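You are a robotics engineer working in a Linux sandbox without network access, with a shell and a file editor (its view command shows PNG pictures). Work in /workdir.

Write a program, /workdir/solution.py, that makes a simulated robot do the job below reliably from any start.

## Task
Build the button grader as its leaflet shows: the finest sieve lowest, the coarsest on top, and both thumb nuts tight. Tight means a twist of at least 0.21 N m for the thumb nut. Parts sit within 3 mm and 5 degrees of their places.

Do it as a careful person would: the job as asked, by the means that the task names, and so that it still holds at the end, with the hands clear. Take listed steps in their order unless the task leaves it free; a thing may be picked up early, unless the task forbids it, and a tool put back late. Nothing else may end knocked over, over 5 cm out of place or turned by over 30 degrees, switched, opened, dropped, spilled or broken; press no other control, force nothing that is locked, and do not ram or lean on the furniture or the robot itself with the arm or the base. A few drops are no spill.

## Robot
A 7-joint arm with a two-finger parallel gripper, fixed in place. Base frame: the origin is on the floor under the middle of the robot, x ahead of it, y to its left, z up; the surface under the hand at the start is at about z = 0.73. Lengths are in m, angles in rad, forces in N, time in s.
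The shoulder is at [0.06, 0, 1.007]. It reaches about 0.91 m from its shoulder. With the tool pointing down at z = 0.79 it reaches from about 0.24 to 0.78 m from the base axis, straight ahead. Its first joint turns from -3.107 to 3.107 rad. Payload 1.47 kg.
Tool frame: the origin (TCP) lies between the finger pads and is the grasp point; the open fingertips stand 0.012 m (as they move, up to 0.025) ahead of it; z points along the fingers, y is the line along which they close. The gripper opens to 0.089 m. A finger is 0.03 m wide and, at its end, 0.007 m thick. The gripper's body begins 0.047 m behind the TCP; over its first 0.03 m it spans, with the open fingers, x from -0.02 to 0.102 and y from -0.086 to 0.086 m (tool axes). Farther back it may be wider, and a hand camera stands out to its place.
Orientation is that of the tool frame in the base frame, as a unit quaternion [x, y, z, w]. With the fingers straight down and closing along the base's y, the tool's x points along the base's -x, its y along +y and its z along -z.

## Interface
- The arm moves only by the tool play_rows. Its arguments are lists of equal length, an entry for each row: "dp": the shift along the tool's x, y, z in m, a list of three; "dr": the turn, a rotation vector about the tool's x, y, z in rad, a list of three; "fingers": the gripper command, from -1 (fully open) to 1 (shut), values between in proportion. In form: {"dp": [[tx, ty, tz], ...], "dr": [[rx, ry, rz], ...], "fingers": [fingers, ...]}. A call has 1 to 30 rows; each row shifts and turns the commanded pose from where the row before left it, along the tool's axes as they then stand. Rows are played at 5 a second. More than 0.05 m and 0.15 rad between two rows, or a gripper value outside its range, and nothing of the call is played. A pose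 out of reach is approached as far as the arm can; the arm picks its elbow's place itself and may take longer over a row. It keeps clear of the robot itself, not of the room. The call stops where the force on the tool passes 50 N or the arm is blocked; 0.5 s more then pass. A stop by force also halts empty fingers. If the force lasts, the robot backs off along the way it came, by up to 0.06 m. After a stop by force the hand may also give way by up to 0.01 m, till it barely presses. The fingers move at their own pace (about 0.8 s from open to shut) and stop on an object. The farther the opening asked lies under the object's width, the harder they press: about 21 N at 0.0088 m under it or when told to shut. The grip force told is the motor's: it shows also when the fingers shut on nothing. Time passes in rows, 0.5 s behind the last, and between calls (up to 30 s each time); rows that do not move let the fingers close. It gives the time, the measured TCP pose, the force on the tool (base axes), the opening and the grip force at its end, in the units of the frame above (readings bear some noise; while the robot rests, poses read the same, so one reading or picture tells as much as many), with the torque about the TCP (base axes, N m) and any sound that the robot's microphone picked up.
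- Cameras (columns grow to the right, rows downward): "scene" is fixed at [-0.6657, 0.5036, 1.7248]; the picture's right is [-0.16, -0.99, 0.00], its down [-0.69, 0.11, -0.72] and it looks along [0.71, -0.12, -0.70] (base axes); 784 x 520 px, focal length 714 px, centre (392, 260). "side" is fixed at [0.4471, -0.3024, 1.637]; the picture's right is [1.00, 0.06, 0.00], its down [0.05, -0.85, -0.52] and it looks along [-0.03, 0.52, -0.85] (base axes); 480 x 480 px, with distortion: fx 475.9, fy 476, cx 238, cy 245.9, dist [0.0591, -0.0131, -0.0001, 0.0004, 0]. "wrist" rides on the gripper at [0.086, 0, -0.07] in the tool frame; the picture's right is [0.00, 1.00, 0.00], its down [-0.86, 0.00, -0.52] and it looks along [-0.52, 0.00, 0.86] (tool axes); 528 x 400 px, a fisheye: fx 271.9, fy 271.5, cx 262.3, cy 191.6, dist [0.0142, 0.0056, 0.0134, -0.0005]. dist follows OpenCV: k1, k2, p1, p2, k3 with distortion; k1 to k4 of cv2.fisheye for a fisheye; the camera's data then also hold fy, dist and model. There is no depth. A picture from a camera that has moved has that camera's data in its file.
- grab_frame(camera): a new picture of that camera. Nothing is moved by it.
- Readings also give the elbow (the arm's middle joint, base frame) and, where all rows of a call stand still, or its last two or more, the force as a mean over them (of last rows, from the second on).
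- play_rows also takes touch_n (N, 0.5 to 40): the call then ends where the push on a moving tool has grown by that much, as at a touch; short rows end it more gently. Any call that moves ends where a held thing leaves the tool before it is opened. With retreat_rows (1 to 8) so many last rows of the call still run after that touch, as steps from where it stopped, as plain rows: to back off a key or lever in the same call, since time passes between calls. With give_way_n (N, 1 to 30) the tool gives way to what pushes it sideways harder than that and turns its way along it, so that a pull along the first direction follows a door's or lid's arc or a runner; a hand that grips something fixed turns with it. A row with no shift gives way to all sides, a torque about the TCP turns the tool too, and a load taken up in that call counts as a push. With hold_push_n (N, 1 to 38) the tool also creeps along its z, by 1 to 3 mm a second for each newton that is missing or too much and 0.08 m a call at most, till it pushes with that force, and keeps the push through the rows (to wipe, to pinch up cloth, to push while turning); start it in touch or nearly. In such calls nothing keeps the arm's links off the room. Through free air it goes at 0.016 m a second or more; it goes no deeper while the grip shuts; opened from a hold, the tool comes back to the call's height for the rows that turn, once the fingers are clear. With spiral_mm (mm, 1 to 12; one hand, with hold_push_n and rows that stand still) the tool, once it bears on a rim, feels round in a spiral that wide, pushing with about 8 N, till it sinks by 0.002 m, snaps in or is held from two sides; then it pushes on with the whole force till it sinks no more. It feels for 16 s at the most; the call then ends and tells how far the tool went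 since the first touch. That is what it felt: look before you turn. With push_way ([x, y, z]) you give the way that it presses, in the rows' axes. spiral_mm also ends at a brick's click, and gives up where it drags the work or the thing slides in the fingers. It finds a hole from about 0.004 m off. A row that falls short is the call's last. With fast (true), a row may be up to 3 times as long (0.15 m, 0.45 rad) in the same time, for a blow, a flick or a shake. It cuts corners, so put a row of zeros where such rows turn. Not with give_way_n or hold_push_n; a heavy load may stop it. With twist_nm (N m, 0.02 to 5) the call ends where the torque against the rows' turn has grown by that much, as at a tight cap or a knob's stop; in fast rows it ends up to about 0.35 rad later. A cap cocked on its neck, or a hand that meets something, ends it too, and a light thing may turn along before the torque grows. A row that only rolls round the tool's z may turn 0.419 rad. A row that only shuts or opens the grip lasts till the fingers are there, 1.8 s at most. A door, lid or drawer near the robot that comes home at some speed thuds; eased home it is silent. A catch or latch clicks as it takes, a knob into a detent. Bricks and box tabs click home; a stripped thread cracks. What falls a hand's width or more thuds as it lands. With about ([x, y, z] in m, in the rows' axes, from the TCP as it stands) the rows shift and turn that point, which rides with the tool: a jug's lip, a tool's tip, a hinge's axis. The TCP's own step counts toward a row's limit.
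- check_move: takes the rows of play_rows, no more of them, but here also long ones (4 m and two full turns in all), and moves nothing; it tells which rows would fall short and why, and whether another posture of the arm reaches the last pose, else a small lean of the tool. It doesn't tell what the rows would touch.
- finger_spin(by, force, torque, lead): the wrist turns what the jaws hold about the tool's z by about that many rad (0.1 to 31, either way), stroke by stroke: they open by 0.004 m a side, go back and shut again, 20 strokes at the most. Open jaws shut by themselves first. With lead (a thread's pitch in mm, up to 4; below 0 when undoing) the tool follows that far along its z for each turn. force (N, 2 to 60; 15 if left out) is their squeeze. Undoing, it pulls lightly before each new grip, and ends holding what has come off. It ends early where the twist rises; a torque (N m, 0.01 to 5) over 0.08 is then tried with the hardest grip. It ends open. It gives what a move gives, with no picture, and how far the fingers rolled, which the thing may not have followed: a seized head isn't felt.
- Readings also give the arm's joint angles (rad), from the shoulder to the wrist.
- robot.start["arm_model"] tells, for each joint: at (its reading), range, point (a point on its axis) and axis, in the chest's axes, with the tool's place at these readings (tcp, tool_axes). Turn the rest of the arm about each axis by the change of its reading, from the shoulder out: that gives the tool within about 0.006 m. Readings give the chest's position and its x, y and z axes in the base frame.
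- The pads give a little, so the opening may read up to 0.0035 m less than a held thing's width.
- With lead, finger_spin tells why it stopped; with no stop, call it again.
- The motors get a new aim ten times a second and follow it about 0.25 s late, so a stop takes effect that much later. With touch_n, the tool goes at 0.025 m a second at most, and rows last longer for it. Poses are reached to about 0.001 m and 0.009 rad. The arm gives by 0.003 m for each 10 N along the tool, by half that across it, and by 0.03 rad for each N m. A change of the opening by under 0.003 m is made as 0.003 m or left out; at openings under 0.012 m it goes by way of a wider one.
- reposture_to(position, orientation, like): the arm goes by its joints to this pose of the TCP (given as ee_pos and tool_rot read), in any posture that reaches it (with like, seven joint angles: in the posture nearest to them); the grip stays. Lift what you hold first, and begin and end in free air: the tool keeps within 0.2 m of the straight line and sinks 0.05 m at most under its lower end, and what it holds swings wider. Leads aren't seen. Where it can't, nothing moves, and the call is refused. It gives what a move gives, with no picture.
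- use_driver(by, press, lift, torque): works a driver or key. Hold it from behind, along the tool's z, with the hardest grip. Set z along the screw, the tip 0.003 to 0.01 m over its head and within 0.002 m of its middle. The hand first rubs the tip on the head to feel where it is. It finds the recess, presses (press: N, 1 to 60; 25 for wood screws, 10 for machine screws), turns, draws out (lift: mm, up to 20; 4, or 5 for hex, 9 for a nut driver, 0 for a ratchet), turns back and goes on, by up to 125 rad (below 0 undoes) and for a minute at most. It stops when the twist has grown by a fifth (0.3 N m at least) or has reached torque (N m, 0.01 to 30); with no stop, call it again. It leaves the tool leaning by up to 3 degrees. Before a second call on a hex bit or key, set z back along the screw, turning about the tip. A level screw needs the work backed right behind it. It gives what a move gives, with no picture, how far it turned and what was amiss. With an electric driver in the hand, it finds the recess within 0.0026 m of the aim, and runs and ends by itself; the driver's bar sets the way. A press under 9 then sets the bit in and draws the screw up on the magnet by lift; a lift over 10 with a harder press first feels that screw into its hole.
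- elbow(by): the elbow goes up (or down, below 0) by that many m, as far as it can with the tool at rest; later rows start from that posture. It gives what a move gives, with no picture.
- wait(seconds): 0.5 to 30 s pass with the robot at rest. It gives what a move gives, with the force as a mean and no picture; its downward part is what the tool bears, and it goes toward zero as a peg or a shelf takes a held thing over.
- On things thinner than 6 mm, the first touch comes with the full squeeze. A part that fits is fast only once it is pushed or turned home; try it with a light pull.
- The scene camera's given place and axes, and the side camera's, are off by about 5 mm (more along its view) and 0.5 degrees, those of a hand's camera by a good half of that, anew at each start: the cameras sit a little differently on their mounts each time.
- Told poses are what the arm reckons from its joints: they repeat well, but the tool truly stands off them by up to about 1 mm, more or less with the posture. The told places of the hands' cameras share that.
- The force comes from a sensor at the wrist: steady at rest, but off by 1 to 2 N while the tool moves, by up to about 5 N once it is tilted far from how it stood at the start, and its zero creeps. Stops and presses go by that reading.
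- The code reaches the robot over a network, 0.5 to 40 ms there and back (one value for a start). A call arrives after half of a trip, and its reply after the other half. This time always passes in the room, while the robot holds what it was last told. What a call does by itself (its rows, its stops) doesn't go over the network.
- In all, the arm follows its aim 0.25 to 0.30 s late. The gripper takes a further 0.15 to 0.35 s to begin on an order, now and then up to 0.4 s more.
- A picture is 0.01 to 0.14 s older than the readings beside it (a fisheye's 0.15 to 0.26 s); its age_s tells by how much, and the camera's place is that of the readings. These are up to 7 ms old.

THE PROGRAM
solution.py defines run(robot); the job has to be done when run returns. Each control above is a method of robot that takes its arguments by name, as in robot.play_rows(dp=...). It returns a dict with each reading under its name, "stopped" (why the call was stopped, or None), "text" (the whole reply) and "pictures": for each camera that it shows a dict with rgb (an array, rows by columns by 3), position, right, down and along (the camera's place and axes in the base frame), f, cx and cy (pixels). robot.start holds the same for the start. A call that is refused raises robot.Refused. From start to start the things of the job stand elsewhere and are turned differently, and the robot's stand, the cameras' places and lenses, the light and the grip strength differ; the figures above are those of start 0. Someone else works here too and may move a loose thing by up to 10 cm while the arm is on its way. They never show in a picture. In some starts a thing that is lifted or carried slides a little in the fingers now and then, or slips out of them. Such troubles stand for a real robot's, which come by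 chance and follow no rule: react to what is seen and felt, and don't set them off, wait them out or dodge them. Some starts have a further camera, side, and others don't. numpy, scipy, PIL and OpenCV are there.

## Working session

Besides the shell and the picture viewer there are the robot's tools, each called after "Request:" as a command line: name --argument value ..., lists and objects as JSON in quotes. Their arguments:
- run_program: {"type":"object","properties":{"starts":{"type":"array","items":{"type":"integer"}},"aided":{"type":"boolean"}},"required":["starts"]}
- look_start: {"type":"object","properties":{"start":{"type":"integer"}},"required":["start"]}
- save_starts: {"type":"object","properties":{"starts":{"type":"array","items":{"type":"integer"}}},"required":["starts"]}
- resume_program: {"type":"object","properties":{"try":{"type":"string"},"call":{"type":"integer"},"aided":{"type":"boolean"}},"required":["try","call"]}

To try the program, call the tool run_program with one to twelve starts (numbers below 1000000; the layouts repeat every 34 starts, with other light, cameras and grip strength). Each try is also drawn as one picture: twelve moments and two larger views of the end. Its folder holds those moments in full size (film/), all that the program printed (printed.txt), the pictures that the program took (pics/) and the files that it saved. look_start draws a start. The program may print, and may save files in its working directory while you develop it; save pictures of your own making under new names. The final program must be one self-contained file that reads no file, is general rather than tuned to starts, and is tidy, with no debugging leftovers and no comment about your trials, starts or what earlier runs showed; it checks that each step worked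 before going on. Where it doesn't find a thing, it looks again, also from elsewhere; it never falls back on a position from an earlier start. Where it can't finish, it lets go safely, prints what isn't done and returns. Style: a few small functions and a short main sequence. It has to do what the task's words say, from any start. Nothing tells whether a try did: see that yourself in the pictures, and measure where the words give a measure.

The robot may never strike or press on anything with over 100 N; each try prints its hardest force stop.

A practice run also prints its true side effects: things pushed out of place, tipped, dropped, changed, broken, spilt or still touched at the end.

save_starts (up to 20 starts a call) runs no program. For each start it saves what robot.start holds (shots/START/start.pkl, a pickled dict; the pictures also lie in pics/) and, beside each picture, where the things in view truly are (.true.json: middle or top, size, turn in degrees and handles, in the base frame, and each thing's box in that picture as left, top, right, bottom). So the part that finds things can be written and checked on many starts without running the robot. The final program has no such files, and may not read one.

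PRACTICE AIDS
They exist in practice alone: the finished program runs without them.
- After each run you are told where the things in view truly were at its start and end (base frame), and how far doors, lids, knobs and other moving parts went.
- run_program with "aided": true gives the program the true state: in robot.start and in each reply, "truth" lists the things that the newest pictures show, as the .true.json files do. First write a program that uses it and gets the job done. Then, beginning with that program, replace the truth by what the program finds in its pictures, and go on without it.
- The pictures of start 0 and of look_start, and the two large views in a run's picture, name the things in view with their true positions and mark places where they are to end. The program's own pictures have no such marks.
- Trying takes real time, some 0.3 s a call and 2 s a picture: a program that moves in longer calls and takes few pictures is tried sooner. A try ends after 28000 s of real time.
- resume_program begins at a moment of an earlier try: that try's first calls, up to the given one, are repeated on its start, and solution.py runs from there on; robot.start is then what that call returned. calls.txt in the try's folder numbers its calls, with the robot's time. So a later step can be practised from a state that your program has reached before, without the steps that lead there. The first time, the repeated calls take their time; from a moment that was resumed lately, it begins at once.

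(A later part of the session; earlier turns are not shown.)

Request:
run_program --starts '[17023,17020,17032,17015,17002,17026,17005,17011,17024,17022,17018,17009]'

```text
start 17023: the program ran to its end; ended at 1228 s after 641 calls; force stops 0; side effects: none; picture: runs/083_start17023/film.png
truly, at the start (base frame, m): catch pan middle [0.721, 0.204, 0.753], turned -40.0 degrees; blue sieve middle [0.173, 0.506, 0.753], turned -45.0 degrees; green sieve middle [0.537, 0.346, 0.753], turned -45.0 degrees; yellow sieve middle [0.18, 0.704, 0.753], turned -45.0 degrees; orange sieve middle [0.435, 0.244, 0.753], turned -45.0 degrees; red sieve middle [0.276, 0.608, 0.753], turned -45.0 degrees; sieve cover middle [-0.006, 0.567, 0.753], turned 18.0 degrees; clamp bar middle [0.279, 0.35, 0.758], turned -45.0 degrees; spacer collar middle [0.61, 0.161, 0.747], turned 50.0 degrees; spacer collar middle [0.675, 0.36, 0.738], turned -145.0 degrees; thumb nut middle [0.628, 0.089, 0.743], turned -70.0 degrees; thumb nut middle [0.707, 0.312, 0.742], turned 124.0 degrees; grader board middle [0.354, 0.424, 0.74], turned -45.0 degrees
truly, at the end (base frame, m): catch pan middle [0.389, 0.459, 0.769], turned -98.0 degrees; blue sieve middle [0.389, 0.459, 0.79], turned -45.0 degrees; green sieve middle [0.39, 0.46, 0.811], turned -44.0 degrees; yellow sieve middle [0.389, 0.46, 0.832], turned -45.0 degrees; orange sieve middle [0.389, 0.459, 0.853], turned -44.0 degrees; red sieve middle [0.389, 0.459, 0.874], turned -45.0 degrees; sieve cover middle [0.389, 0.459, 0.895], turned -10.0 degrees; clamp bar middle [0.389, 0.459, 0.917], turned -45.0 degrees; spacer collar middle [0.336, 0.512, 0.932], turned 96.0 degrees; spacer collar middle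 [0.441, 0.407, 0.932], turned -132.0 degrees; thumb nut middle [0.441, 0.407, 0.95], turned -172.0 degrees; thumb nut middle [0.337, 0.512, 0.95], turned 156.0 degrees; grader base middle [0.389, 0.459, 0.846], turned -45.0 degrees; grader board middle [0.354, 0.424, 0.74], turned -45.0 degrees; button grader leaflet middle [0.464, 0.724, 0.863], turned -47.0 degrees
catch pan: in place
blue sieve: in place
green sieve: it has moved
green sieve: in place
yellow sieve: in place
orange sieve: in place
red sieve: in place
cover: in place
clamp bar: in place
right collar: in place
left collar: in place
right thumb nut: holds 0.35 N m
right thumb nut: in place
left thumb nut: holds 0.36 N m
left thumb nut: in place
The grader is built.

start 17020: the program ran to its end; ended at 1276 s after 647 calls; force stops 0; side effects: none; picture: runs/083_start17020/film.png
truly, at the start (base frame, m): catch pan middle [0.565, -0.401, 0.753], turned 75.0 degrees; blue sieve middle [0.43, 0.135, 0.753], turned -90.0 degrees; green sieve middle [0.575, -0.235, 0.753], turned -90.0 degrees; yellow sieve middle [0.487, 0.271, 0.753], turned -177.0 degrees; orange sieve middle [0.386, -0.246, 0.753], turned 158.0 degrees; red sieve middle [0.575, 0.135, 0.753], turned -90.0 degrees; sieve cover middle [0.364, 0.255, 0.753], turned -1.0 degrees; clamp bar middle [0.395, -0.05, 0.758], turned -90.0 degrees; spacer collar middle [0.682, -0.388, 0.741], turned 88.0 degrees; spacer collar middle [0.378, -0.416, 0.747], turned -6.0 degrees; thumb nut middle [0.447, -0.346, 0.749], turned 155.0 degrees; thumb nut middle [0.41, -0.498, 0.74], turned -151.0 degrees; grader base middle [0.55, -0.05, 0.846], turned -90.0 degrees; grader board middle [0.5, -0.05, 0.74], turned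 -90.0 degrees; button grader leaflet middle [0.789, -0.13, 0.863], turned -88.0 degrees
truly, at the end (base frame, m): catch pan middle [0.55, -0.05, 0.769], turned 30.0 degrees; blue sieve middle [0.551, -0.051, 0.79], turned -90.0 degrees; green sieve middle [0.55, -0.05, 0.811], turned -90.0 degrees; yellow sieve middle [0.55, -0.05, 0.832], turned -91.0 degrees; orange sieve middle [0.55, -0.05, 0.853], turned -90.0 degrees; red sieve middle [0.55, -0.05, 0.874], turned -90.0 degrees; sieve cover middle [0.55, -0.05, 0.895], turned -47.0 degrees; clamp bar middle [0.55, -0.05, 0.917], turned -90.0 degrees; spacer collar middle [0.549, -0.124, 0.932], turned -163.0 degrees; spacer collar middle [0.55, 0.024, 0.932], turned 54.0 degrees; thumb nut middle [0.55, 0.024, 0.95], turned 174.0 degrees; thumb nut middle [0.55, -0.124, 0.95], turned -99.0 degrees; grader base middle [0.55, -0.05, 0.846], turned -90.0 degrees; grader board middle [0.5, -0.05, 0.74], turned -90.0 degrees; button grader leaflet middle [0.789, -0.13, 0.863], turned -88.0 degrees
catch pan: in place
blue sieve: in place
green sieve: it has moved
green sieve: in place
yellow sieve: in place
orange sieve: in place
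red sieve: in place
cover: in place
clamp bar: in place
right collar: in place
left collar: in place
right thumb nut: holds 0.35 N m
right thumb nut: in place
left thumb nut: holds 0.35 N m
left thumb nut: in place
The grader is built.

start 17032: the program ran to its end; ended at 1374 s after 723 calls; force stops 0; side effects: none; picture: runs/083_start17032/film.png
truly, at the start (base frame, m): catch pan middle [0.625, 0.096, 0.753], turned 150.0 degrees; blue sieve middle [0.168, 0.363, 0.753], turned 37.0 degrees; green sieve middle [0.573, 0.24, 0.753], turned -45.0 degrees; yellow sieve middle [0.216, 0.598, 0.753], turned -45.0 degrees; orange sieve middle [0.474, 0.168, 0.753], turned 55.0 degrees; red sieve middle [0.311, 0.502, 0.753], turned -45.0 degrees; sieve cover middle [0.071, 0.467, 0.753], turned -90.0 degrees; clamp bar middle [0.315, 0.244, 0.758], turned -45.0 degrees; spacer collar middle [0.738, 0.041, 0.741], turned 47.0 degrees; spacer collar middle [0.477, 0.016, 0.747], turned 98.0 degrees; thumb nut middle [0.541, 0.019, 0.749], turned -132.0 degrees; thumb nut middle [0.581, -0.083, 0.749], turned -79.0 degrees
truly, at the end (base frame, m): catch pan middle [0.424, 0.354, 0.769], turned -89.0 degrees; blue sieve middle [0.425, 0.355, 0.79], turned -45.0 degrees; green sieve middle [0.425, 0.355, 0.811], turned -46.0 degrees; yellow sieve middle [0.425, 0.354, 0.832], turned -45.0 degrees; orange sieve middle [0.425, 0.354, 0.853], turned -45.0 degrees; red sieve middle [0.424, 0.354, 0.874], turned -45.0 degrees; sieve cover middle [0.424, 0.354, 0.895], turned -135.0 degrees; clamp bar middle [0.424, 0.353, 0.917], turned -45.0 degrees; spacer collar middle [0.477, 0.302, 0.932], turned 163.0 degrees; spacer collar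 middle [0.372, 0.406, 0.932], turned 154.0 degrees; thumb nut middle [0.372, 0.406, 0.95], turned -99.0 degrees; thumb nut middle [0.476, 0.301, 0.95], turned -55.0 degrees; grader base middle [0.424, 0.354, 0.846], turned -45.0 degrees; grader board middle [0.389, 0.318, 0.74], turned -45.0 degrees; button grader leaflet middle [0.596, 0.529, 0.863], turned -45.0 degrees
catch pan: in place
blue sieve: in place
green sieve: in place
yellow sieve: in place
orange sieve: in place
red sieve: in place
cover: in place
clamp bar: in place
right collar: stopped in row 21: the held thing left the tool; the commanded pose is now the measured one
right collar: in place
left collar: in place
right thumb nut: holds 0.27 N m
right thumb nut: in place
left thumb nut: holds 0.30 N m
left thumb nut: in place
The grader is built.

start 17015: the program ran to its end; ended at 1302 s after 635 calls; force stops 0; side effects: none; picture: runs/083_start17015/film.png
truly, at the start (base frame, m): catch pan middle [0.671, 0.161, 0.753], turned 128.0 degrees; blue sieve middle [0.163, 0.419, 0.753], turned 140.0 degrees; green sieve middle [0.537, 0.276, 0.753], turned -45.0 degrees; yellow sieve middle [0.18, 0.633, 0.753], turned -45.0 degrees; orange sieve middle [0.438, 0.2, 0.753], turned 46.0 degrees; red sieve middle [0.276, 0.537, 0.753], turned -45.0 degrees; sieve cover middle [0.019, 0.531, 0.753], turned -67.0 degrees; clamp bar middle [0.279, 0.279, 0.758], turned -45.0 degrees; spacer collar middle [0.711, 0.264, 0.738], turned -15.0 degrees; spacer collar middle [0.661, 0.284, 0.743], turned -109.0 degrees; thumb nut middle [0.504, 0.045, 0.749], turned -163.0 degrees; thumb nut middle [0.653, 0.017, 0.74], turned 43.0 degrees; grader base middle [0.389, 0.389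, 0.846], turned -45.0 degrees; grader board middle [0.354, 0.354, 0.74], turned -45.0 degrees
truly, at the end (base frame, m): catch pan middle [0.389, 0.389, 0.769], turned -112.0 degrees; blue sieve middle [0.389, 0.39, 0.79], turned -46.0 degrees; green sieve middle [0.389, 0.389, 0.811], turned -45.0 degrees; yellow sieve middle [0.389, 0.389, 0.832], turned -45.0 degrees; orange sieve middle [0.389, 0.389, 0.853], turned -46.0 degrees; red sieve middle [0.388, 0.389, 0.874], turned -44.0 degrees; sieve cover middle [0.389, 0.389, 0.895], turned -111.0 degrees; clamp bar middle [0.389, 0.389, 0.917], turned -45.0 degrees; spacer collar middle [0.441, 0.336, 0.932], turned -2.0 degrees; spacer collar middle [0.336, 0.441, 0.932], turned -24.0 degrees; thumb nut middle [0.337, 0.441, 0.95], turned -127.0 degrees; thumb nut middle [0.441, 0.336, 0.95], turned 107.0 degrees; grader base middle [0.389, 0.389, 0.846], turned -45.0 degrees; grader board middle [0.354, 0.354, 0.74], turned -45.0 degrees; button grader leaflet middle [0.577, 0.592, 0.863], turned -40.0 degrees
catch pan: in place
blue sieve: in place
green sieve: in place
yellow sieve: in place
orange sieve: in place
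red sieve: in place
cover: in place
clamp bar: in place
right collar: in place
left collar: in place
right thumb nut: holds 0.33 N m
right thumb nut: in place
left thumb nut: holds 0.32 N m
left thumb nut: in place
The grader is built.

start 17002: the program ran to its end; ended at 1248 s after 634 calls; force stops 0; side effects: none; picture: runs/083_start17002/film.png
truly, at the start (base frame, m): catch pan middle [0.832, 0.256, 0.752], turned -106.0 degrees; blue sieve middle [0.229, 0.423, 0.753], turned -122.0 degrees; green sieve middle [0.643, 0.311, 0.753], turned -45.0 degrees; yellow sieve middle [0.286, 0.668, 0.753], turned -45.0 degrees; orange sieve middle [0.503, 0.178, 0.753], turned -126.0 degrees; red sieve middle [0.382, 0.573, 0.753], turned -45.0 degrees; sieve cover middle [0.127, 0.566, 0.753], turned 3.0 degrees; clamp bar middle [0.385, 0.315, 0.758], turned -45.0 degrees; spacer collar middle [0.665, 0.011, 0.747], turned -21.0 degrees; spacer collar middle [0.604, 0.211, 0.747], turned -146.0 degrees; thumb nut middle [0.563, 0.106, 0.749], turned 147.0 degrees; thumb nut middle [0.786, 0.154, 0.749], turned 114.0 degrees
truly, at the end (base frame, m): catch pan middle [0.496, 0.425, 0.769], turned -112.0 degrees; blue sieve middle [0.495, 0.425, 0.79], turned -45.0 degrees; green sieve middle [0.495, 0.425, 0.811], turned -45.0 degrees; yellow sieve middle [0.496, 0.425, 0.832], turned -45.0 degrees; orange sieve middle [0.495, 0.425, 0.853], turned -45.0 degrees; red sieve middle [0.495, 0.425, 0.874], turned -45.0 degrees; sieve cover middle [0.495, 0.425, 0.895], turned -38.0 degrees; clamp bar middle [0.495, 0.425, 0.917], turned -45.0 degrees; spacer collar middle [0.548, 0.372, 0.932], turned 19.0 degrees; spacer collar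 middle [0.443, 0.477, 0.932], turned -102.0 degrees; thumb nut middle [0.443, 0.477, 0.95], turned 131.0 degrees; thumb nut middle [0.547, 0.372, 0.95], turned 106.0 degrees; grader base middle [0.495, 0.424, 0.846], turned -45.0 degrees; grader board middle [0.46, 0.389, 0.74], turned -45.0 degrees; button grader leaflet middle [0.72, 0.589, 0.863], turned -40.0 degrees
catch pan: in place
blue sieve: in place
green sieve: in place
yellow sieve: in place
orange sieve: in place
red sieve: in place
cover: in place
clamp bar: in place
right collar: in place
left collar: in place
right thumb nut: holds 0.38 N m
right thumb nut: in place
left thumb nut: stopped in row 9: the held thing left the tool; the commanded pose is now the measured one
left thumb nut: holds 0.34 N m
left thumb nut: in place
The grader is built.

start 17026: the program ran to its end; ended at 1377 s after 760 calls; force stops 0; side effects: none; picture: runs/083_start17026/film.png
truly, at the start (base frame, m): catch pan middle [0.791, 0.059, 0.753], turned 16.0 degrees; blue sieve middle [0.276, 0.301, 0.753], turned -44.0 degrees; green sieve middle [0.643, 0.17, 0.753], turned -45.0 degrees; yellow sieve middle [0.286, 0.527, 0.753], turned -45.0 degrees; orange sieve middle [0.498, 0.035, 0.753], turned -79.0 degrees; red sieve middle [0.382, 0.431, 0.753], turned -45.0 degrees; sieve cover middle [0.154, 0.453, 0.753], turned -143.0 degrees; clamp bar middle [0.385, 0.173, 0.758], turned -45.0 degrees; spacer collar middle [0.759, -0.073, 0.738], turned -16.0 degrees; spacer collar middle [0.672, -0.17, 0.738], turned -161.0 degrees; thumb nut middle [0.639, -0.037, 0.749], turned -89.0 degrees; thumb nut middle [0.735, -0.13, 0.74], turned 60.0 degrees; grader base middle [0.495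, 0.283, 0.846], turned -45.0 degrees; grader board middle [0.46, 0.247, 0.74], turned -45.0 degrees
truly, at the end (base frame, m): catch pan middle [0.495, 0.283, 0.769], turned -33.0 degrees; blue sieve middle [0.496, 0.283, 0.79], turned -46.0 degrees; green sieve middle [0.496, 0.283, 0.811], turned -45.0 degrees; yellow sieve middle [0.495, 0.283, 0.832], turned -45.0 degrees; orange sieve middle [0.495, 0.283, 0.853], turned -46.0 degrees; red sieve middle [0.496, 0.283, 0.874], turned -44.0 degrees; sieve cover middle [0.496, 0.284, 0.895], turned 171.0 degrees; clamp bar middle [0.495, 0.283, 0.917], turned -45.0 degrees; spacer collar middle [0.548, 0.231, 0.932], turned 36.0 degrees; spacer collar middle [0.443, 0.335, 0.932], turned -71.0 degrees; thumb nut middle [0.443, 0.335, 0.95], turned -71.0 degrees; thumb nut middle [0.547, 0.231, 0.95], turned -68.0 degrees; grader base middle [0.495, 0.283, 0.846], turned -45.0 degrees; grader board middle [0.46, 0.248, 0.74], turned -45.0 degrees; button grader leaflet middle [0.684, 0.479, 0.863], turned -55.0 degrees
catch pan: it has moved
catch pan: in place
blue sieve: in place
green sieve: in place
yellow sieve: in place
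orange sieve: in place
red sieve: in place
cover: in place
clamp bar: in place
right collar: in place
left collar: in place
right thumb nut: holds 0.31 N m
right thumb nut: in place
left thumb nut: holds 0.36 N m
left thumb nut: in place
The grader is built.

start 17005: the program ran to its end; ended at 1247 s after 648 calls; force stops 0; side effects: none; picture: runs/083_start17005/film.png
truly, at the start (base frame, m): catch pan middle [0.576, -0.396, 0.753], turned 15.0 degrees; blue sieve middle [0.35, 0.12, 0.753], turned 82.0 degrees; green sieve middle [0.525, -0.235, 0.753], turned -90.0 degrees; yellow sieve middle [0.525, 0.27, 0.753], turned -90.0 degrees; orange sieve middle [0.364, -0.244, 0.753], turned -169.0 degrees; red sieve middle [0.525, 0.135, 0.753], turned -90.0 degrees; sieve cover middle [0.38, 0.27, 0.753], turned -90.0 degrees; clamp bar middle [0.345, -0.05, 0.758], turned -90.0 degrees; spacer collar middle [0.377, -0.455, 0.747], turned -150.0 degrees; spacer collar middle [0.469, -0.493, 0.738], turned -154.0 degrees; thumb nut middle [0.31, -0.457, 0.749], turned 92.0 degrees; thumb nut middle [0.427, -0.393, 0.749], turned -175.0 degrees; grader base middle [0.5, -0.05, 0.846], turned -90.0 degrees; grader board middle [0.45, -0.05, 0.74], turned -90.0 degrees
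truly, at the end (base frame, m): catch pan middle [0.5, -0.05, 0.769], turned -32.0 degrees; blue sieve middle [0.5, -0.05, 0.79], turned -90.0 degrees; green sieve middle [0.5, -0.05, 0.811], turned -90.0 degrees; yellow sieve middle [0.5, -0.051, 0.832], turned -90.0 degrees; orange sieve middle [0.501, -0.05, 0.853], turned -90.0 degrees; red sieve middle [0.501, -0.049, 0.874], turned -90.0 degrees; sieve cover middle [0.5, -0.05, 0.895], turned -135.0 degrees; clamp bar middle [0.5, -0.05, 0.917], turned -90.0 degrees; spacer collar middle [0.5, 0.024, 0.932], turned -109.0 degrees; spacer collar middle [0.5, -0.124, 0.932], turned -94.0 degrees; thumb nut middle [0.5, -0.124, 0.95], turned 111.0 degrees; thumb nut middle [0.5, 0.024, 0.95], turned -179.0 degrees; grader base middle [0.5, -0.05, 0.846], turned -90.0 degrees; grader board middle [0.45, -0.05, 0.74], turned -90.0 degrees; button grader leaflet middle [0.779, -0.029, 0.863], turned -74.0 degrees
catch pan: in place
blue sieve: in place
green sieve: in place
yellow sieve: in place
orange sieve: in place
red sieve: in place
cover: in place
clamp bar: in place
right collar: in place
left collar: in place
right thumb nut: holds 0.43 N m
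right thumb nut: in place
left thumb nut: holds 0.44 N m
left thumb nut: in place
The grader is built.

start 17011: the program ran to its end; ended at 1324 s after 876 calls; force stops 0; side effects: none; picture: runs/083_start17011/film.png
truly, at the start (base frame, m): catch pan middle [0.69, -0.056, 0.752], turned -43.0 degrees; blue sieve middle [0.302, 0.408, 0.753], turned 141.0 degrees; green sieve middle [0.679, 0.276, 0.753], turned -45.0 degrees; yellow sieve middle [0.322, 0.633, 0.753], turned -45.0 degrees; orange sieve middle [0.517, 0.128, 0.753], turned 5.0 degrees; red sieve middle [0.417, 0.537, 0.753], turned -45.0 degrees; sieve cover middle [0.183, 0.548, 0.753], turned 62.0 degrees; clamp bar middle [0.421, 0.279, 0.758], turned -45.0 degrees; spacer collar middle [0.759, 0.045, 0.747], turned 16.0 degrees; spacer collar middle [0.826, 0.264, 0.742], turned -162.0 degrees; thumb nut middle [0.649, 0.156, 0.749], turned 52.0 degrees; thumb nut middle [0.706, 0.063, 0.749], turned 118.0 degrees; grader board middle [0.495, 0.354, 0.74], turned -45.0 degrees; grader base middle [0.53, 0.389, 0.846], turned -45.0 degrees
truly, at the end (base frame, m): catch pan middle [0.531, 0.389, 0.769], turned 63.0 degrees; blue sieve middle [0.531, 0.389, 0.79], turned -45.0 degrees; green sieve middle [0.531, 0.389, 0.811], turned -45.0 degrees; yellow sieve middle [0.531, 0.389, 0.832], turned -46.0 degrees; orange sieve middle [0.53, 0.388, 0.853], turned -45.0 degrees; red sieve middle [0.53, 0.389, 0.874], turned -44.0 degrees; sieve cover middle [0.53, 0.389, 0.895], turned 32.0 degrees; clamp bar middle [0.531, 0.388, 0.917], turned -45.0 degrees; spacer collar middle [0.583, 0.336, 0.932], turned 43.0 degrees; spacer collar middle [0.903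, 0.276, 0.738], turned -141.0 degrees; thumb nut middle [0.649, 0.156, 0.749], turned 52.0 degrees; thumb nut middle [0.706, 0.063, 0.749], turned 118.0 degrees; grader base middle [0.53, 0.389, 0.846], turned -45.0 degrees
the views of the base don't agree; looking again
the views of the base don't agree; looking again
catch pan: in place
blue sieve: in place
green sieve: in place
yellow sieve: in place
orange sieve: in place
red sieve: in place
cover: in place
clamp bar: in place
right collar: in place
left collar: it isn't where it was seen; looking again
left collar: no free way; looking again
left collar: no free way; looking again
left collar: no free way; looking again
left collar: no free way
left collar: no free way
left collar: no free way
left collar: no free way
left collar: no free way; looking again
left collar: no free way
left collar: no free way; looking again
left collar: no free way; looking again
left collar: no free way
left collar: no free way; looking again
left collar: no free way; looking again
left collar: no free way
left collar: no free way; looking again
left collar: no free way; looking again
left collar: no free way
left collar: no free way; looking again
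left collar: no free way; looking again
left collar: no free way; looking again
left collar: no free way; looking again
left collar: no free way; looking again
Stopped, as it isn't to be found. Not done: left collar, right thumb nut, left thumb nut

start 17024: the program ran to its end; ended at 1386 s after 718 calls; force stops 1, the hardest at 50 N; side effects: none; picture: runs/083_start17024/film.png
truly, at the start (base frame, m): catch pan middle [0.849, 0.159, 0.753], turned 76.0 degrees; blue sieve middle [0.315, 0.435, 0.753], turned -45.0 degrees; green sieve middle [0.679, 0.276, 0.753], turned -45.0 degrees; yellow sieve middle [0.322, 0.633, 0.753], turned -45.0 degrees; orange sieve middle [0.561, 0.174, 0.753], turned -61.0 degrees; red sieve middle [0.417, 0.537, 0.753], turned -45.0 degrees; sieve cover middle [0.195, 0.571, 0.753], turned -47.0 degrees; clamp bar middle [0.421, 0.279, 0.758], turned -45.0 degrees; spacer collar middle [0.635, 0.006, 0.747], turned 115.0 degrees; spacer collar middle [0.779, 0.013, 0.741], turned 49.0 degrees; thumb nut middle [0.739, -0.014, 0.741], turned 148.0 degrees; thumb nut middle [0.795, 0.062, 0.749], turned 141.0 degrees; grader board middle [0.495, 0.354, 0.74], turned -45.0 degrees
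truly, at the end (base frame, m): catch pan middle [0.531, 0.389, 0.769], turned 77.0 degrees; blue sieve middle [0.531, 0.389, 0.79], turned -45.0 degrees; green sieve middle [0.53, 0.389, 0.811], turned -45.0 degrees; yellow sieve middle [0.531, 0.389, 0.832], turned -45.0 degrees; orange sieve middle [0.531, 0.388, 0.853], turned -45.0 degrees; red sieve middle [0.53, 0.388, 0.874], turned -45.0 degrees; sieve cover middle [0.53, 0.389, 0.895], turned -77.0 degrees; clamp bar middle [0.531, 0.388, 0.917], turned -45.0 degrees; spacer collar middle [0.582, 0.336, 0.932], turned 132.0 degrees; spacer collar middle [0.478, 0.441, 0.932], turned 163.0 degrees; thumb nut middle [0.582, 0.336, 0.95], turned -179.0 degrees; thumb nut middle [0.478, 0.441, 0.95], turned 146.0 degrees; grader base middle [0.53, 0.389, 0.846], turned -45.0 degrees; grader board middle [0.495, 0.354, 0.74], turned -45.0 degrees; button grader leaflet middle [0.645, 0.645, 0.863], turned -44.0 degrees
catch pan: in place
blue sieve: in place
green sieve: in place
yellow sieve: in place
orange sieve: in place
red sieve: the fingers didn't get it
red sieve: in place
cover: in place
clamp bar: in place
right collar: stopped in row 18: the held thing left the tool; the commanded pose is now the measured one
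right collar: in place
left collar: in place
right thumb nut: holds 0.41 N m
right thumb nut: in place
left thumb nut: holds 0.42 N m
left thumb nut: in place
The grader is built.

start 17022: the program ran to its end; ended at 1252 s after 664 calls; force stops 0; side effects: none; picture: runs/083_start17022/film.png
truly, at the start (base frame, m): catch pan middle [0.695, 0.25, 0.752], turned 61.0 degrees; blue sieve middle [0.135, 0.409, 0.753], turned -34.0 degrees; green sieve middle [0.537, 0.276, 0.753], turned -45.0 degrees; yellow sieve middle [0.18, 0.633, 0.753], turned -45.0 degrees; orange sieve middle [0.39, 0.168, 0.753], turned -139.0 degrees; red sieve middle [0.276, 0.537, 0.753], turned -45.0 degrees; sieve cover middle [0.028, 0.525, 0.753], turned 104.0 degrees; clamp bar middle [0.279, 0.279, 0.758], turned -45.0 degrees; spacer collar middle [0.598, 0.008, 0.747], turned 89.0 degrees; spacer collar middle [0.491, 0.08, 0.747], turned 9.0 degrees; thumb nut middle [0.676, 0.057, 0.744], turned -132.0 degrees; thumb nut middle [0.542, 0.142, 0.749], turned 152.0 degrees; grader base middle [0.389, 0.389, 0.846], turned -45.0 degrees; grader board middle [0.354, 0.354, 0.74], turned -45.0 degrees; button grader leaflet middle [0.589, 0.579, 0.863], turned -46.0 degrees
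truly, at the end (base frame, m): catch pan middle [0.389, 0.389, 0.769], turned 45.0 degrees; blue sieve middle [0.389, 0.389, 0.79], turned -45.0 degrees; green sieve middle [0.389, 0.389, 0.811], turned -45.0 degrees; yellow sieve middle [0.389, 0.388, 0.832], turned -45.0 degrees; orange sieve middle [0.388, 0.389, 0.853], turned -45.0 degrees; red sieve middle [0.388, 0.389, 0.874], turned -45.0 degrees; sieve cover middle [0.389, 0.389, 0.895], turned 60.0 degrees; clamp bar middle [0.389, 0.389, 0.917], turned -45.0 degrees; spacer collar middle [0.441, 0.336, 0.932], turned 133.0 degrees; spacer collar middle [0.336, 0.441, 0.932], turned 59.0 degrees; thumb nut middle [0.441, 0.336, 0.95], turned -83.0 degrees; thumb nut middle [0.337, 0.441, 0.95], turned 173.0 degrees; grader base middle [0.389, 0.389, 0.846], turned -45.0 degrees; grader board middle [0.354, 0.353, 0.74], turned -45.0 degrees; button grader leaflet middle [0.589, 0.579, 0.863], turned -46.0 degrees
catch pan: in place
blue sieve: in place
green sieve: it has moved
green sieve: in place
yellow sieve: in place
orange sieve: in place
red sieve: in place
cover: in place
clamp bar: in place
right collar: in place
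left collar: in place
right thumb nut: holds 0.39 N m
right thumb nut: in place
left thumb nut: holds 0.39 N m
left thumb nut: in place
The grader is built.

start 17018: the program ran to its end; ended at 1168 s after 596 calls; force stops 0; side effects: none; picture: runs/083_start17018/film.png
truly, at the start (base frame, m): catch pan middle [0.799, 0.215, 0.753], turned 154.0 degrees; blue sieve middle [0.264, 0.382, 0.753], turned -81.0 degrees; green sieve middle [0.679, 0.276, 0.753], turned -45.0 degrees; yellow sieve middle [0.322, 0.633, 0.753], turned -45.0 degrees; orange sieve middle [0.576, 0.173, 0.753], turned -45.0 degrees; red sieve middle [0.417, 0.537, 0.753], turned -45.0 degrees; sieve cover middle [0.158, 0.515, 0.753], turned -179.0 degrees; clamp bar middle [0.421, 0.279, 0.758], turned -45.0 degrees; spacer collar middle [0.641, -0.008, 0.747], turned 47.0 degrees; spacer collar middle [0.697, -0.017, 0.747], turned -88.0 degrees; thumb nut middle [0.663, 0.078, 0.749], turned -140.0 degrees; thumb nut middle [0.768, 0.058, 0.749], turned -17.0 degrees
truly, at the end (base frame, m): catch pan middle [0.53, 0.389, 0.769], turned 138.0 degrees; blue sieve middle [0.531, 0.389, 0.79], turned -45.0 degrees; green sieve middle [0.531, 0.389, 0.811], turned -45.0 degrees; yellow sieve middle [0.531, 0.389, 0.832], turned -45.0 degrees; orange sieve middle [0.53, 0.389, 0.853], turned -45.0 degrees; red sieve middle [0.53, 0.389, 0.874], turned -45.0 degrees; sieve cover middle [0.529, 0.389, 0.895], turned 150.0 degrees; clamp bar middle [0.53, 0.389, 0.917], turned -45.0 degrees; spacer collar middle [0.582, 0.336, 0.932], turned 78.0 degrees; spacer collar middle [0.478, 0.441, 0.932], turned -42.0 degrees; thumb nut middle [0.478, 0.441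, 0.95], turned -118.0 degrees; thumb nut middle [0.582, 0.336, 0.95], turned -10.0 degrees; grader base middle [0.53, 0.389, 0.846], turned -45.0 degrees; grader board middle [0.495, 0.354, 0.74], turned -45.0 degrees; button grader leaflet middle [0.758, 0.56, 0.863], turned -35.0 degrees
catch pan: in place
blue sieve: in place
green sieve: in place
yellow sieve: in place
orange sieve: in place
red sieve: in place
cover: in place
clamp bar: in place
right collar: in place
left collar: in place
right thumb nut: holds 0.40 N m
right thumb nut: in place
left thumb nut: holds 0.43 N m
left thumb nut: in place
The grader is built.

start 17009: the program ran to its end; ended at 1223 s after 636 calls; force stops 0; side effects: none; picture: runs/083_start17009/film.png
truly, at the start (base frame, m): catch pan middle [0.704, 0.188, 0.753], turned 108.0 degrees; blue sieve middle [0.144, 0.433, 0.753], turned 56.0 degrees; green sieve middle [0.537, 0.276, 0.753], turned -45.0 degrees; yellow sieve middle [0.18, 0.633, 0.753], turned -45.0 degrees; orange sieve middle [0.464, 0.185, 0.753], turned -44.0 degrees; red sieve middle [0.276, 0.537, 0.753], turned -45.0 degrees; sieve cover middle [0.027, 0.509, 0.753], turned 64.0 degrees; clamp bar middle [0.279, 0.279, 0.758], turned -45.0 degrees; spacer collar middle [0.409, 0.08, 0.747], turned -45.0 degrees; spacer collar middle [0.626, 0.299, 0.747], turned -15.0 degrees; thumb nut middle [0.558, -0.05, 0.742], turned 119.0 degrees; thumb nut middle [0.455, 0.052, 0.749], turned 155.0 degrees; grader base middle [0.389, 0.389, 0.846], turned -45.0 degrees; grader board middle [0.354, 0.354, 0.74], turned -45.0 degrees
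truly, at the end (base frame, m): catch pan middle [0.389, 0.389, 0.769], turned 48.0 degrees; blue sieve middle [0.389, 0.39, 0.79], turned -44.0 degrees; green sieve middle [0.389, 0.389, 0.811], turned -45.0 degrees; yellow sieve middle [0.389, 0.389, 0.832], turned -45.0 degrees; orange sieve middle [0.389, 0.389, 0.853], turned -45.0 degrees; red sieve middle [0.389, 0.389, 0.874], turned -45.0 degrees; sieve cover middle [0.388, 0.389, 0.895], turned 19.0 degrees; clamp bar middle [0.39, 0.389, 0.917], turned -45.0 degrees; spacer collar middle [0.337, 0.441, 0.932], turned 14.0 degrees; spacer collar middle [0.441, 0.337, 0.932], turned -3.0 degrees; thumb nut middle [0.441, 0.337, 0.95], turned 149.0 degrees; thumb nut middle [0.337, 0.441, 0.95], turned -128.0 degrees; grader base middle [0.389, 0.389, 0.846], turned -45.0 degrees; grader board middle [0.354, 0.354, 0.74], turned -45.0 degrees; button grader leaflet middle [0.526, 0.624, 0.863], turned -46.0 degrees
catch pan: in place
blue sieve: in place
green sieve: in place
yellow sieve: in place
orange sieve: in place
red sieve: in place
cover: in place
clamp bar: in place
right collar: in place
left collar: in place
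right thumb nut: holds 0.36 N m
right thumb nut: in place
left thumb nut: stopped in row 10: the held thing left the tool; the commanded pose is now the measured one
left thumb nut: holds 0.35 N m
left thumb nut: in place
The grader is built.
```

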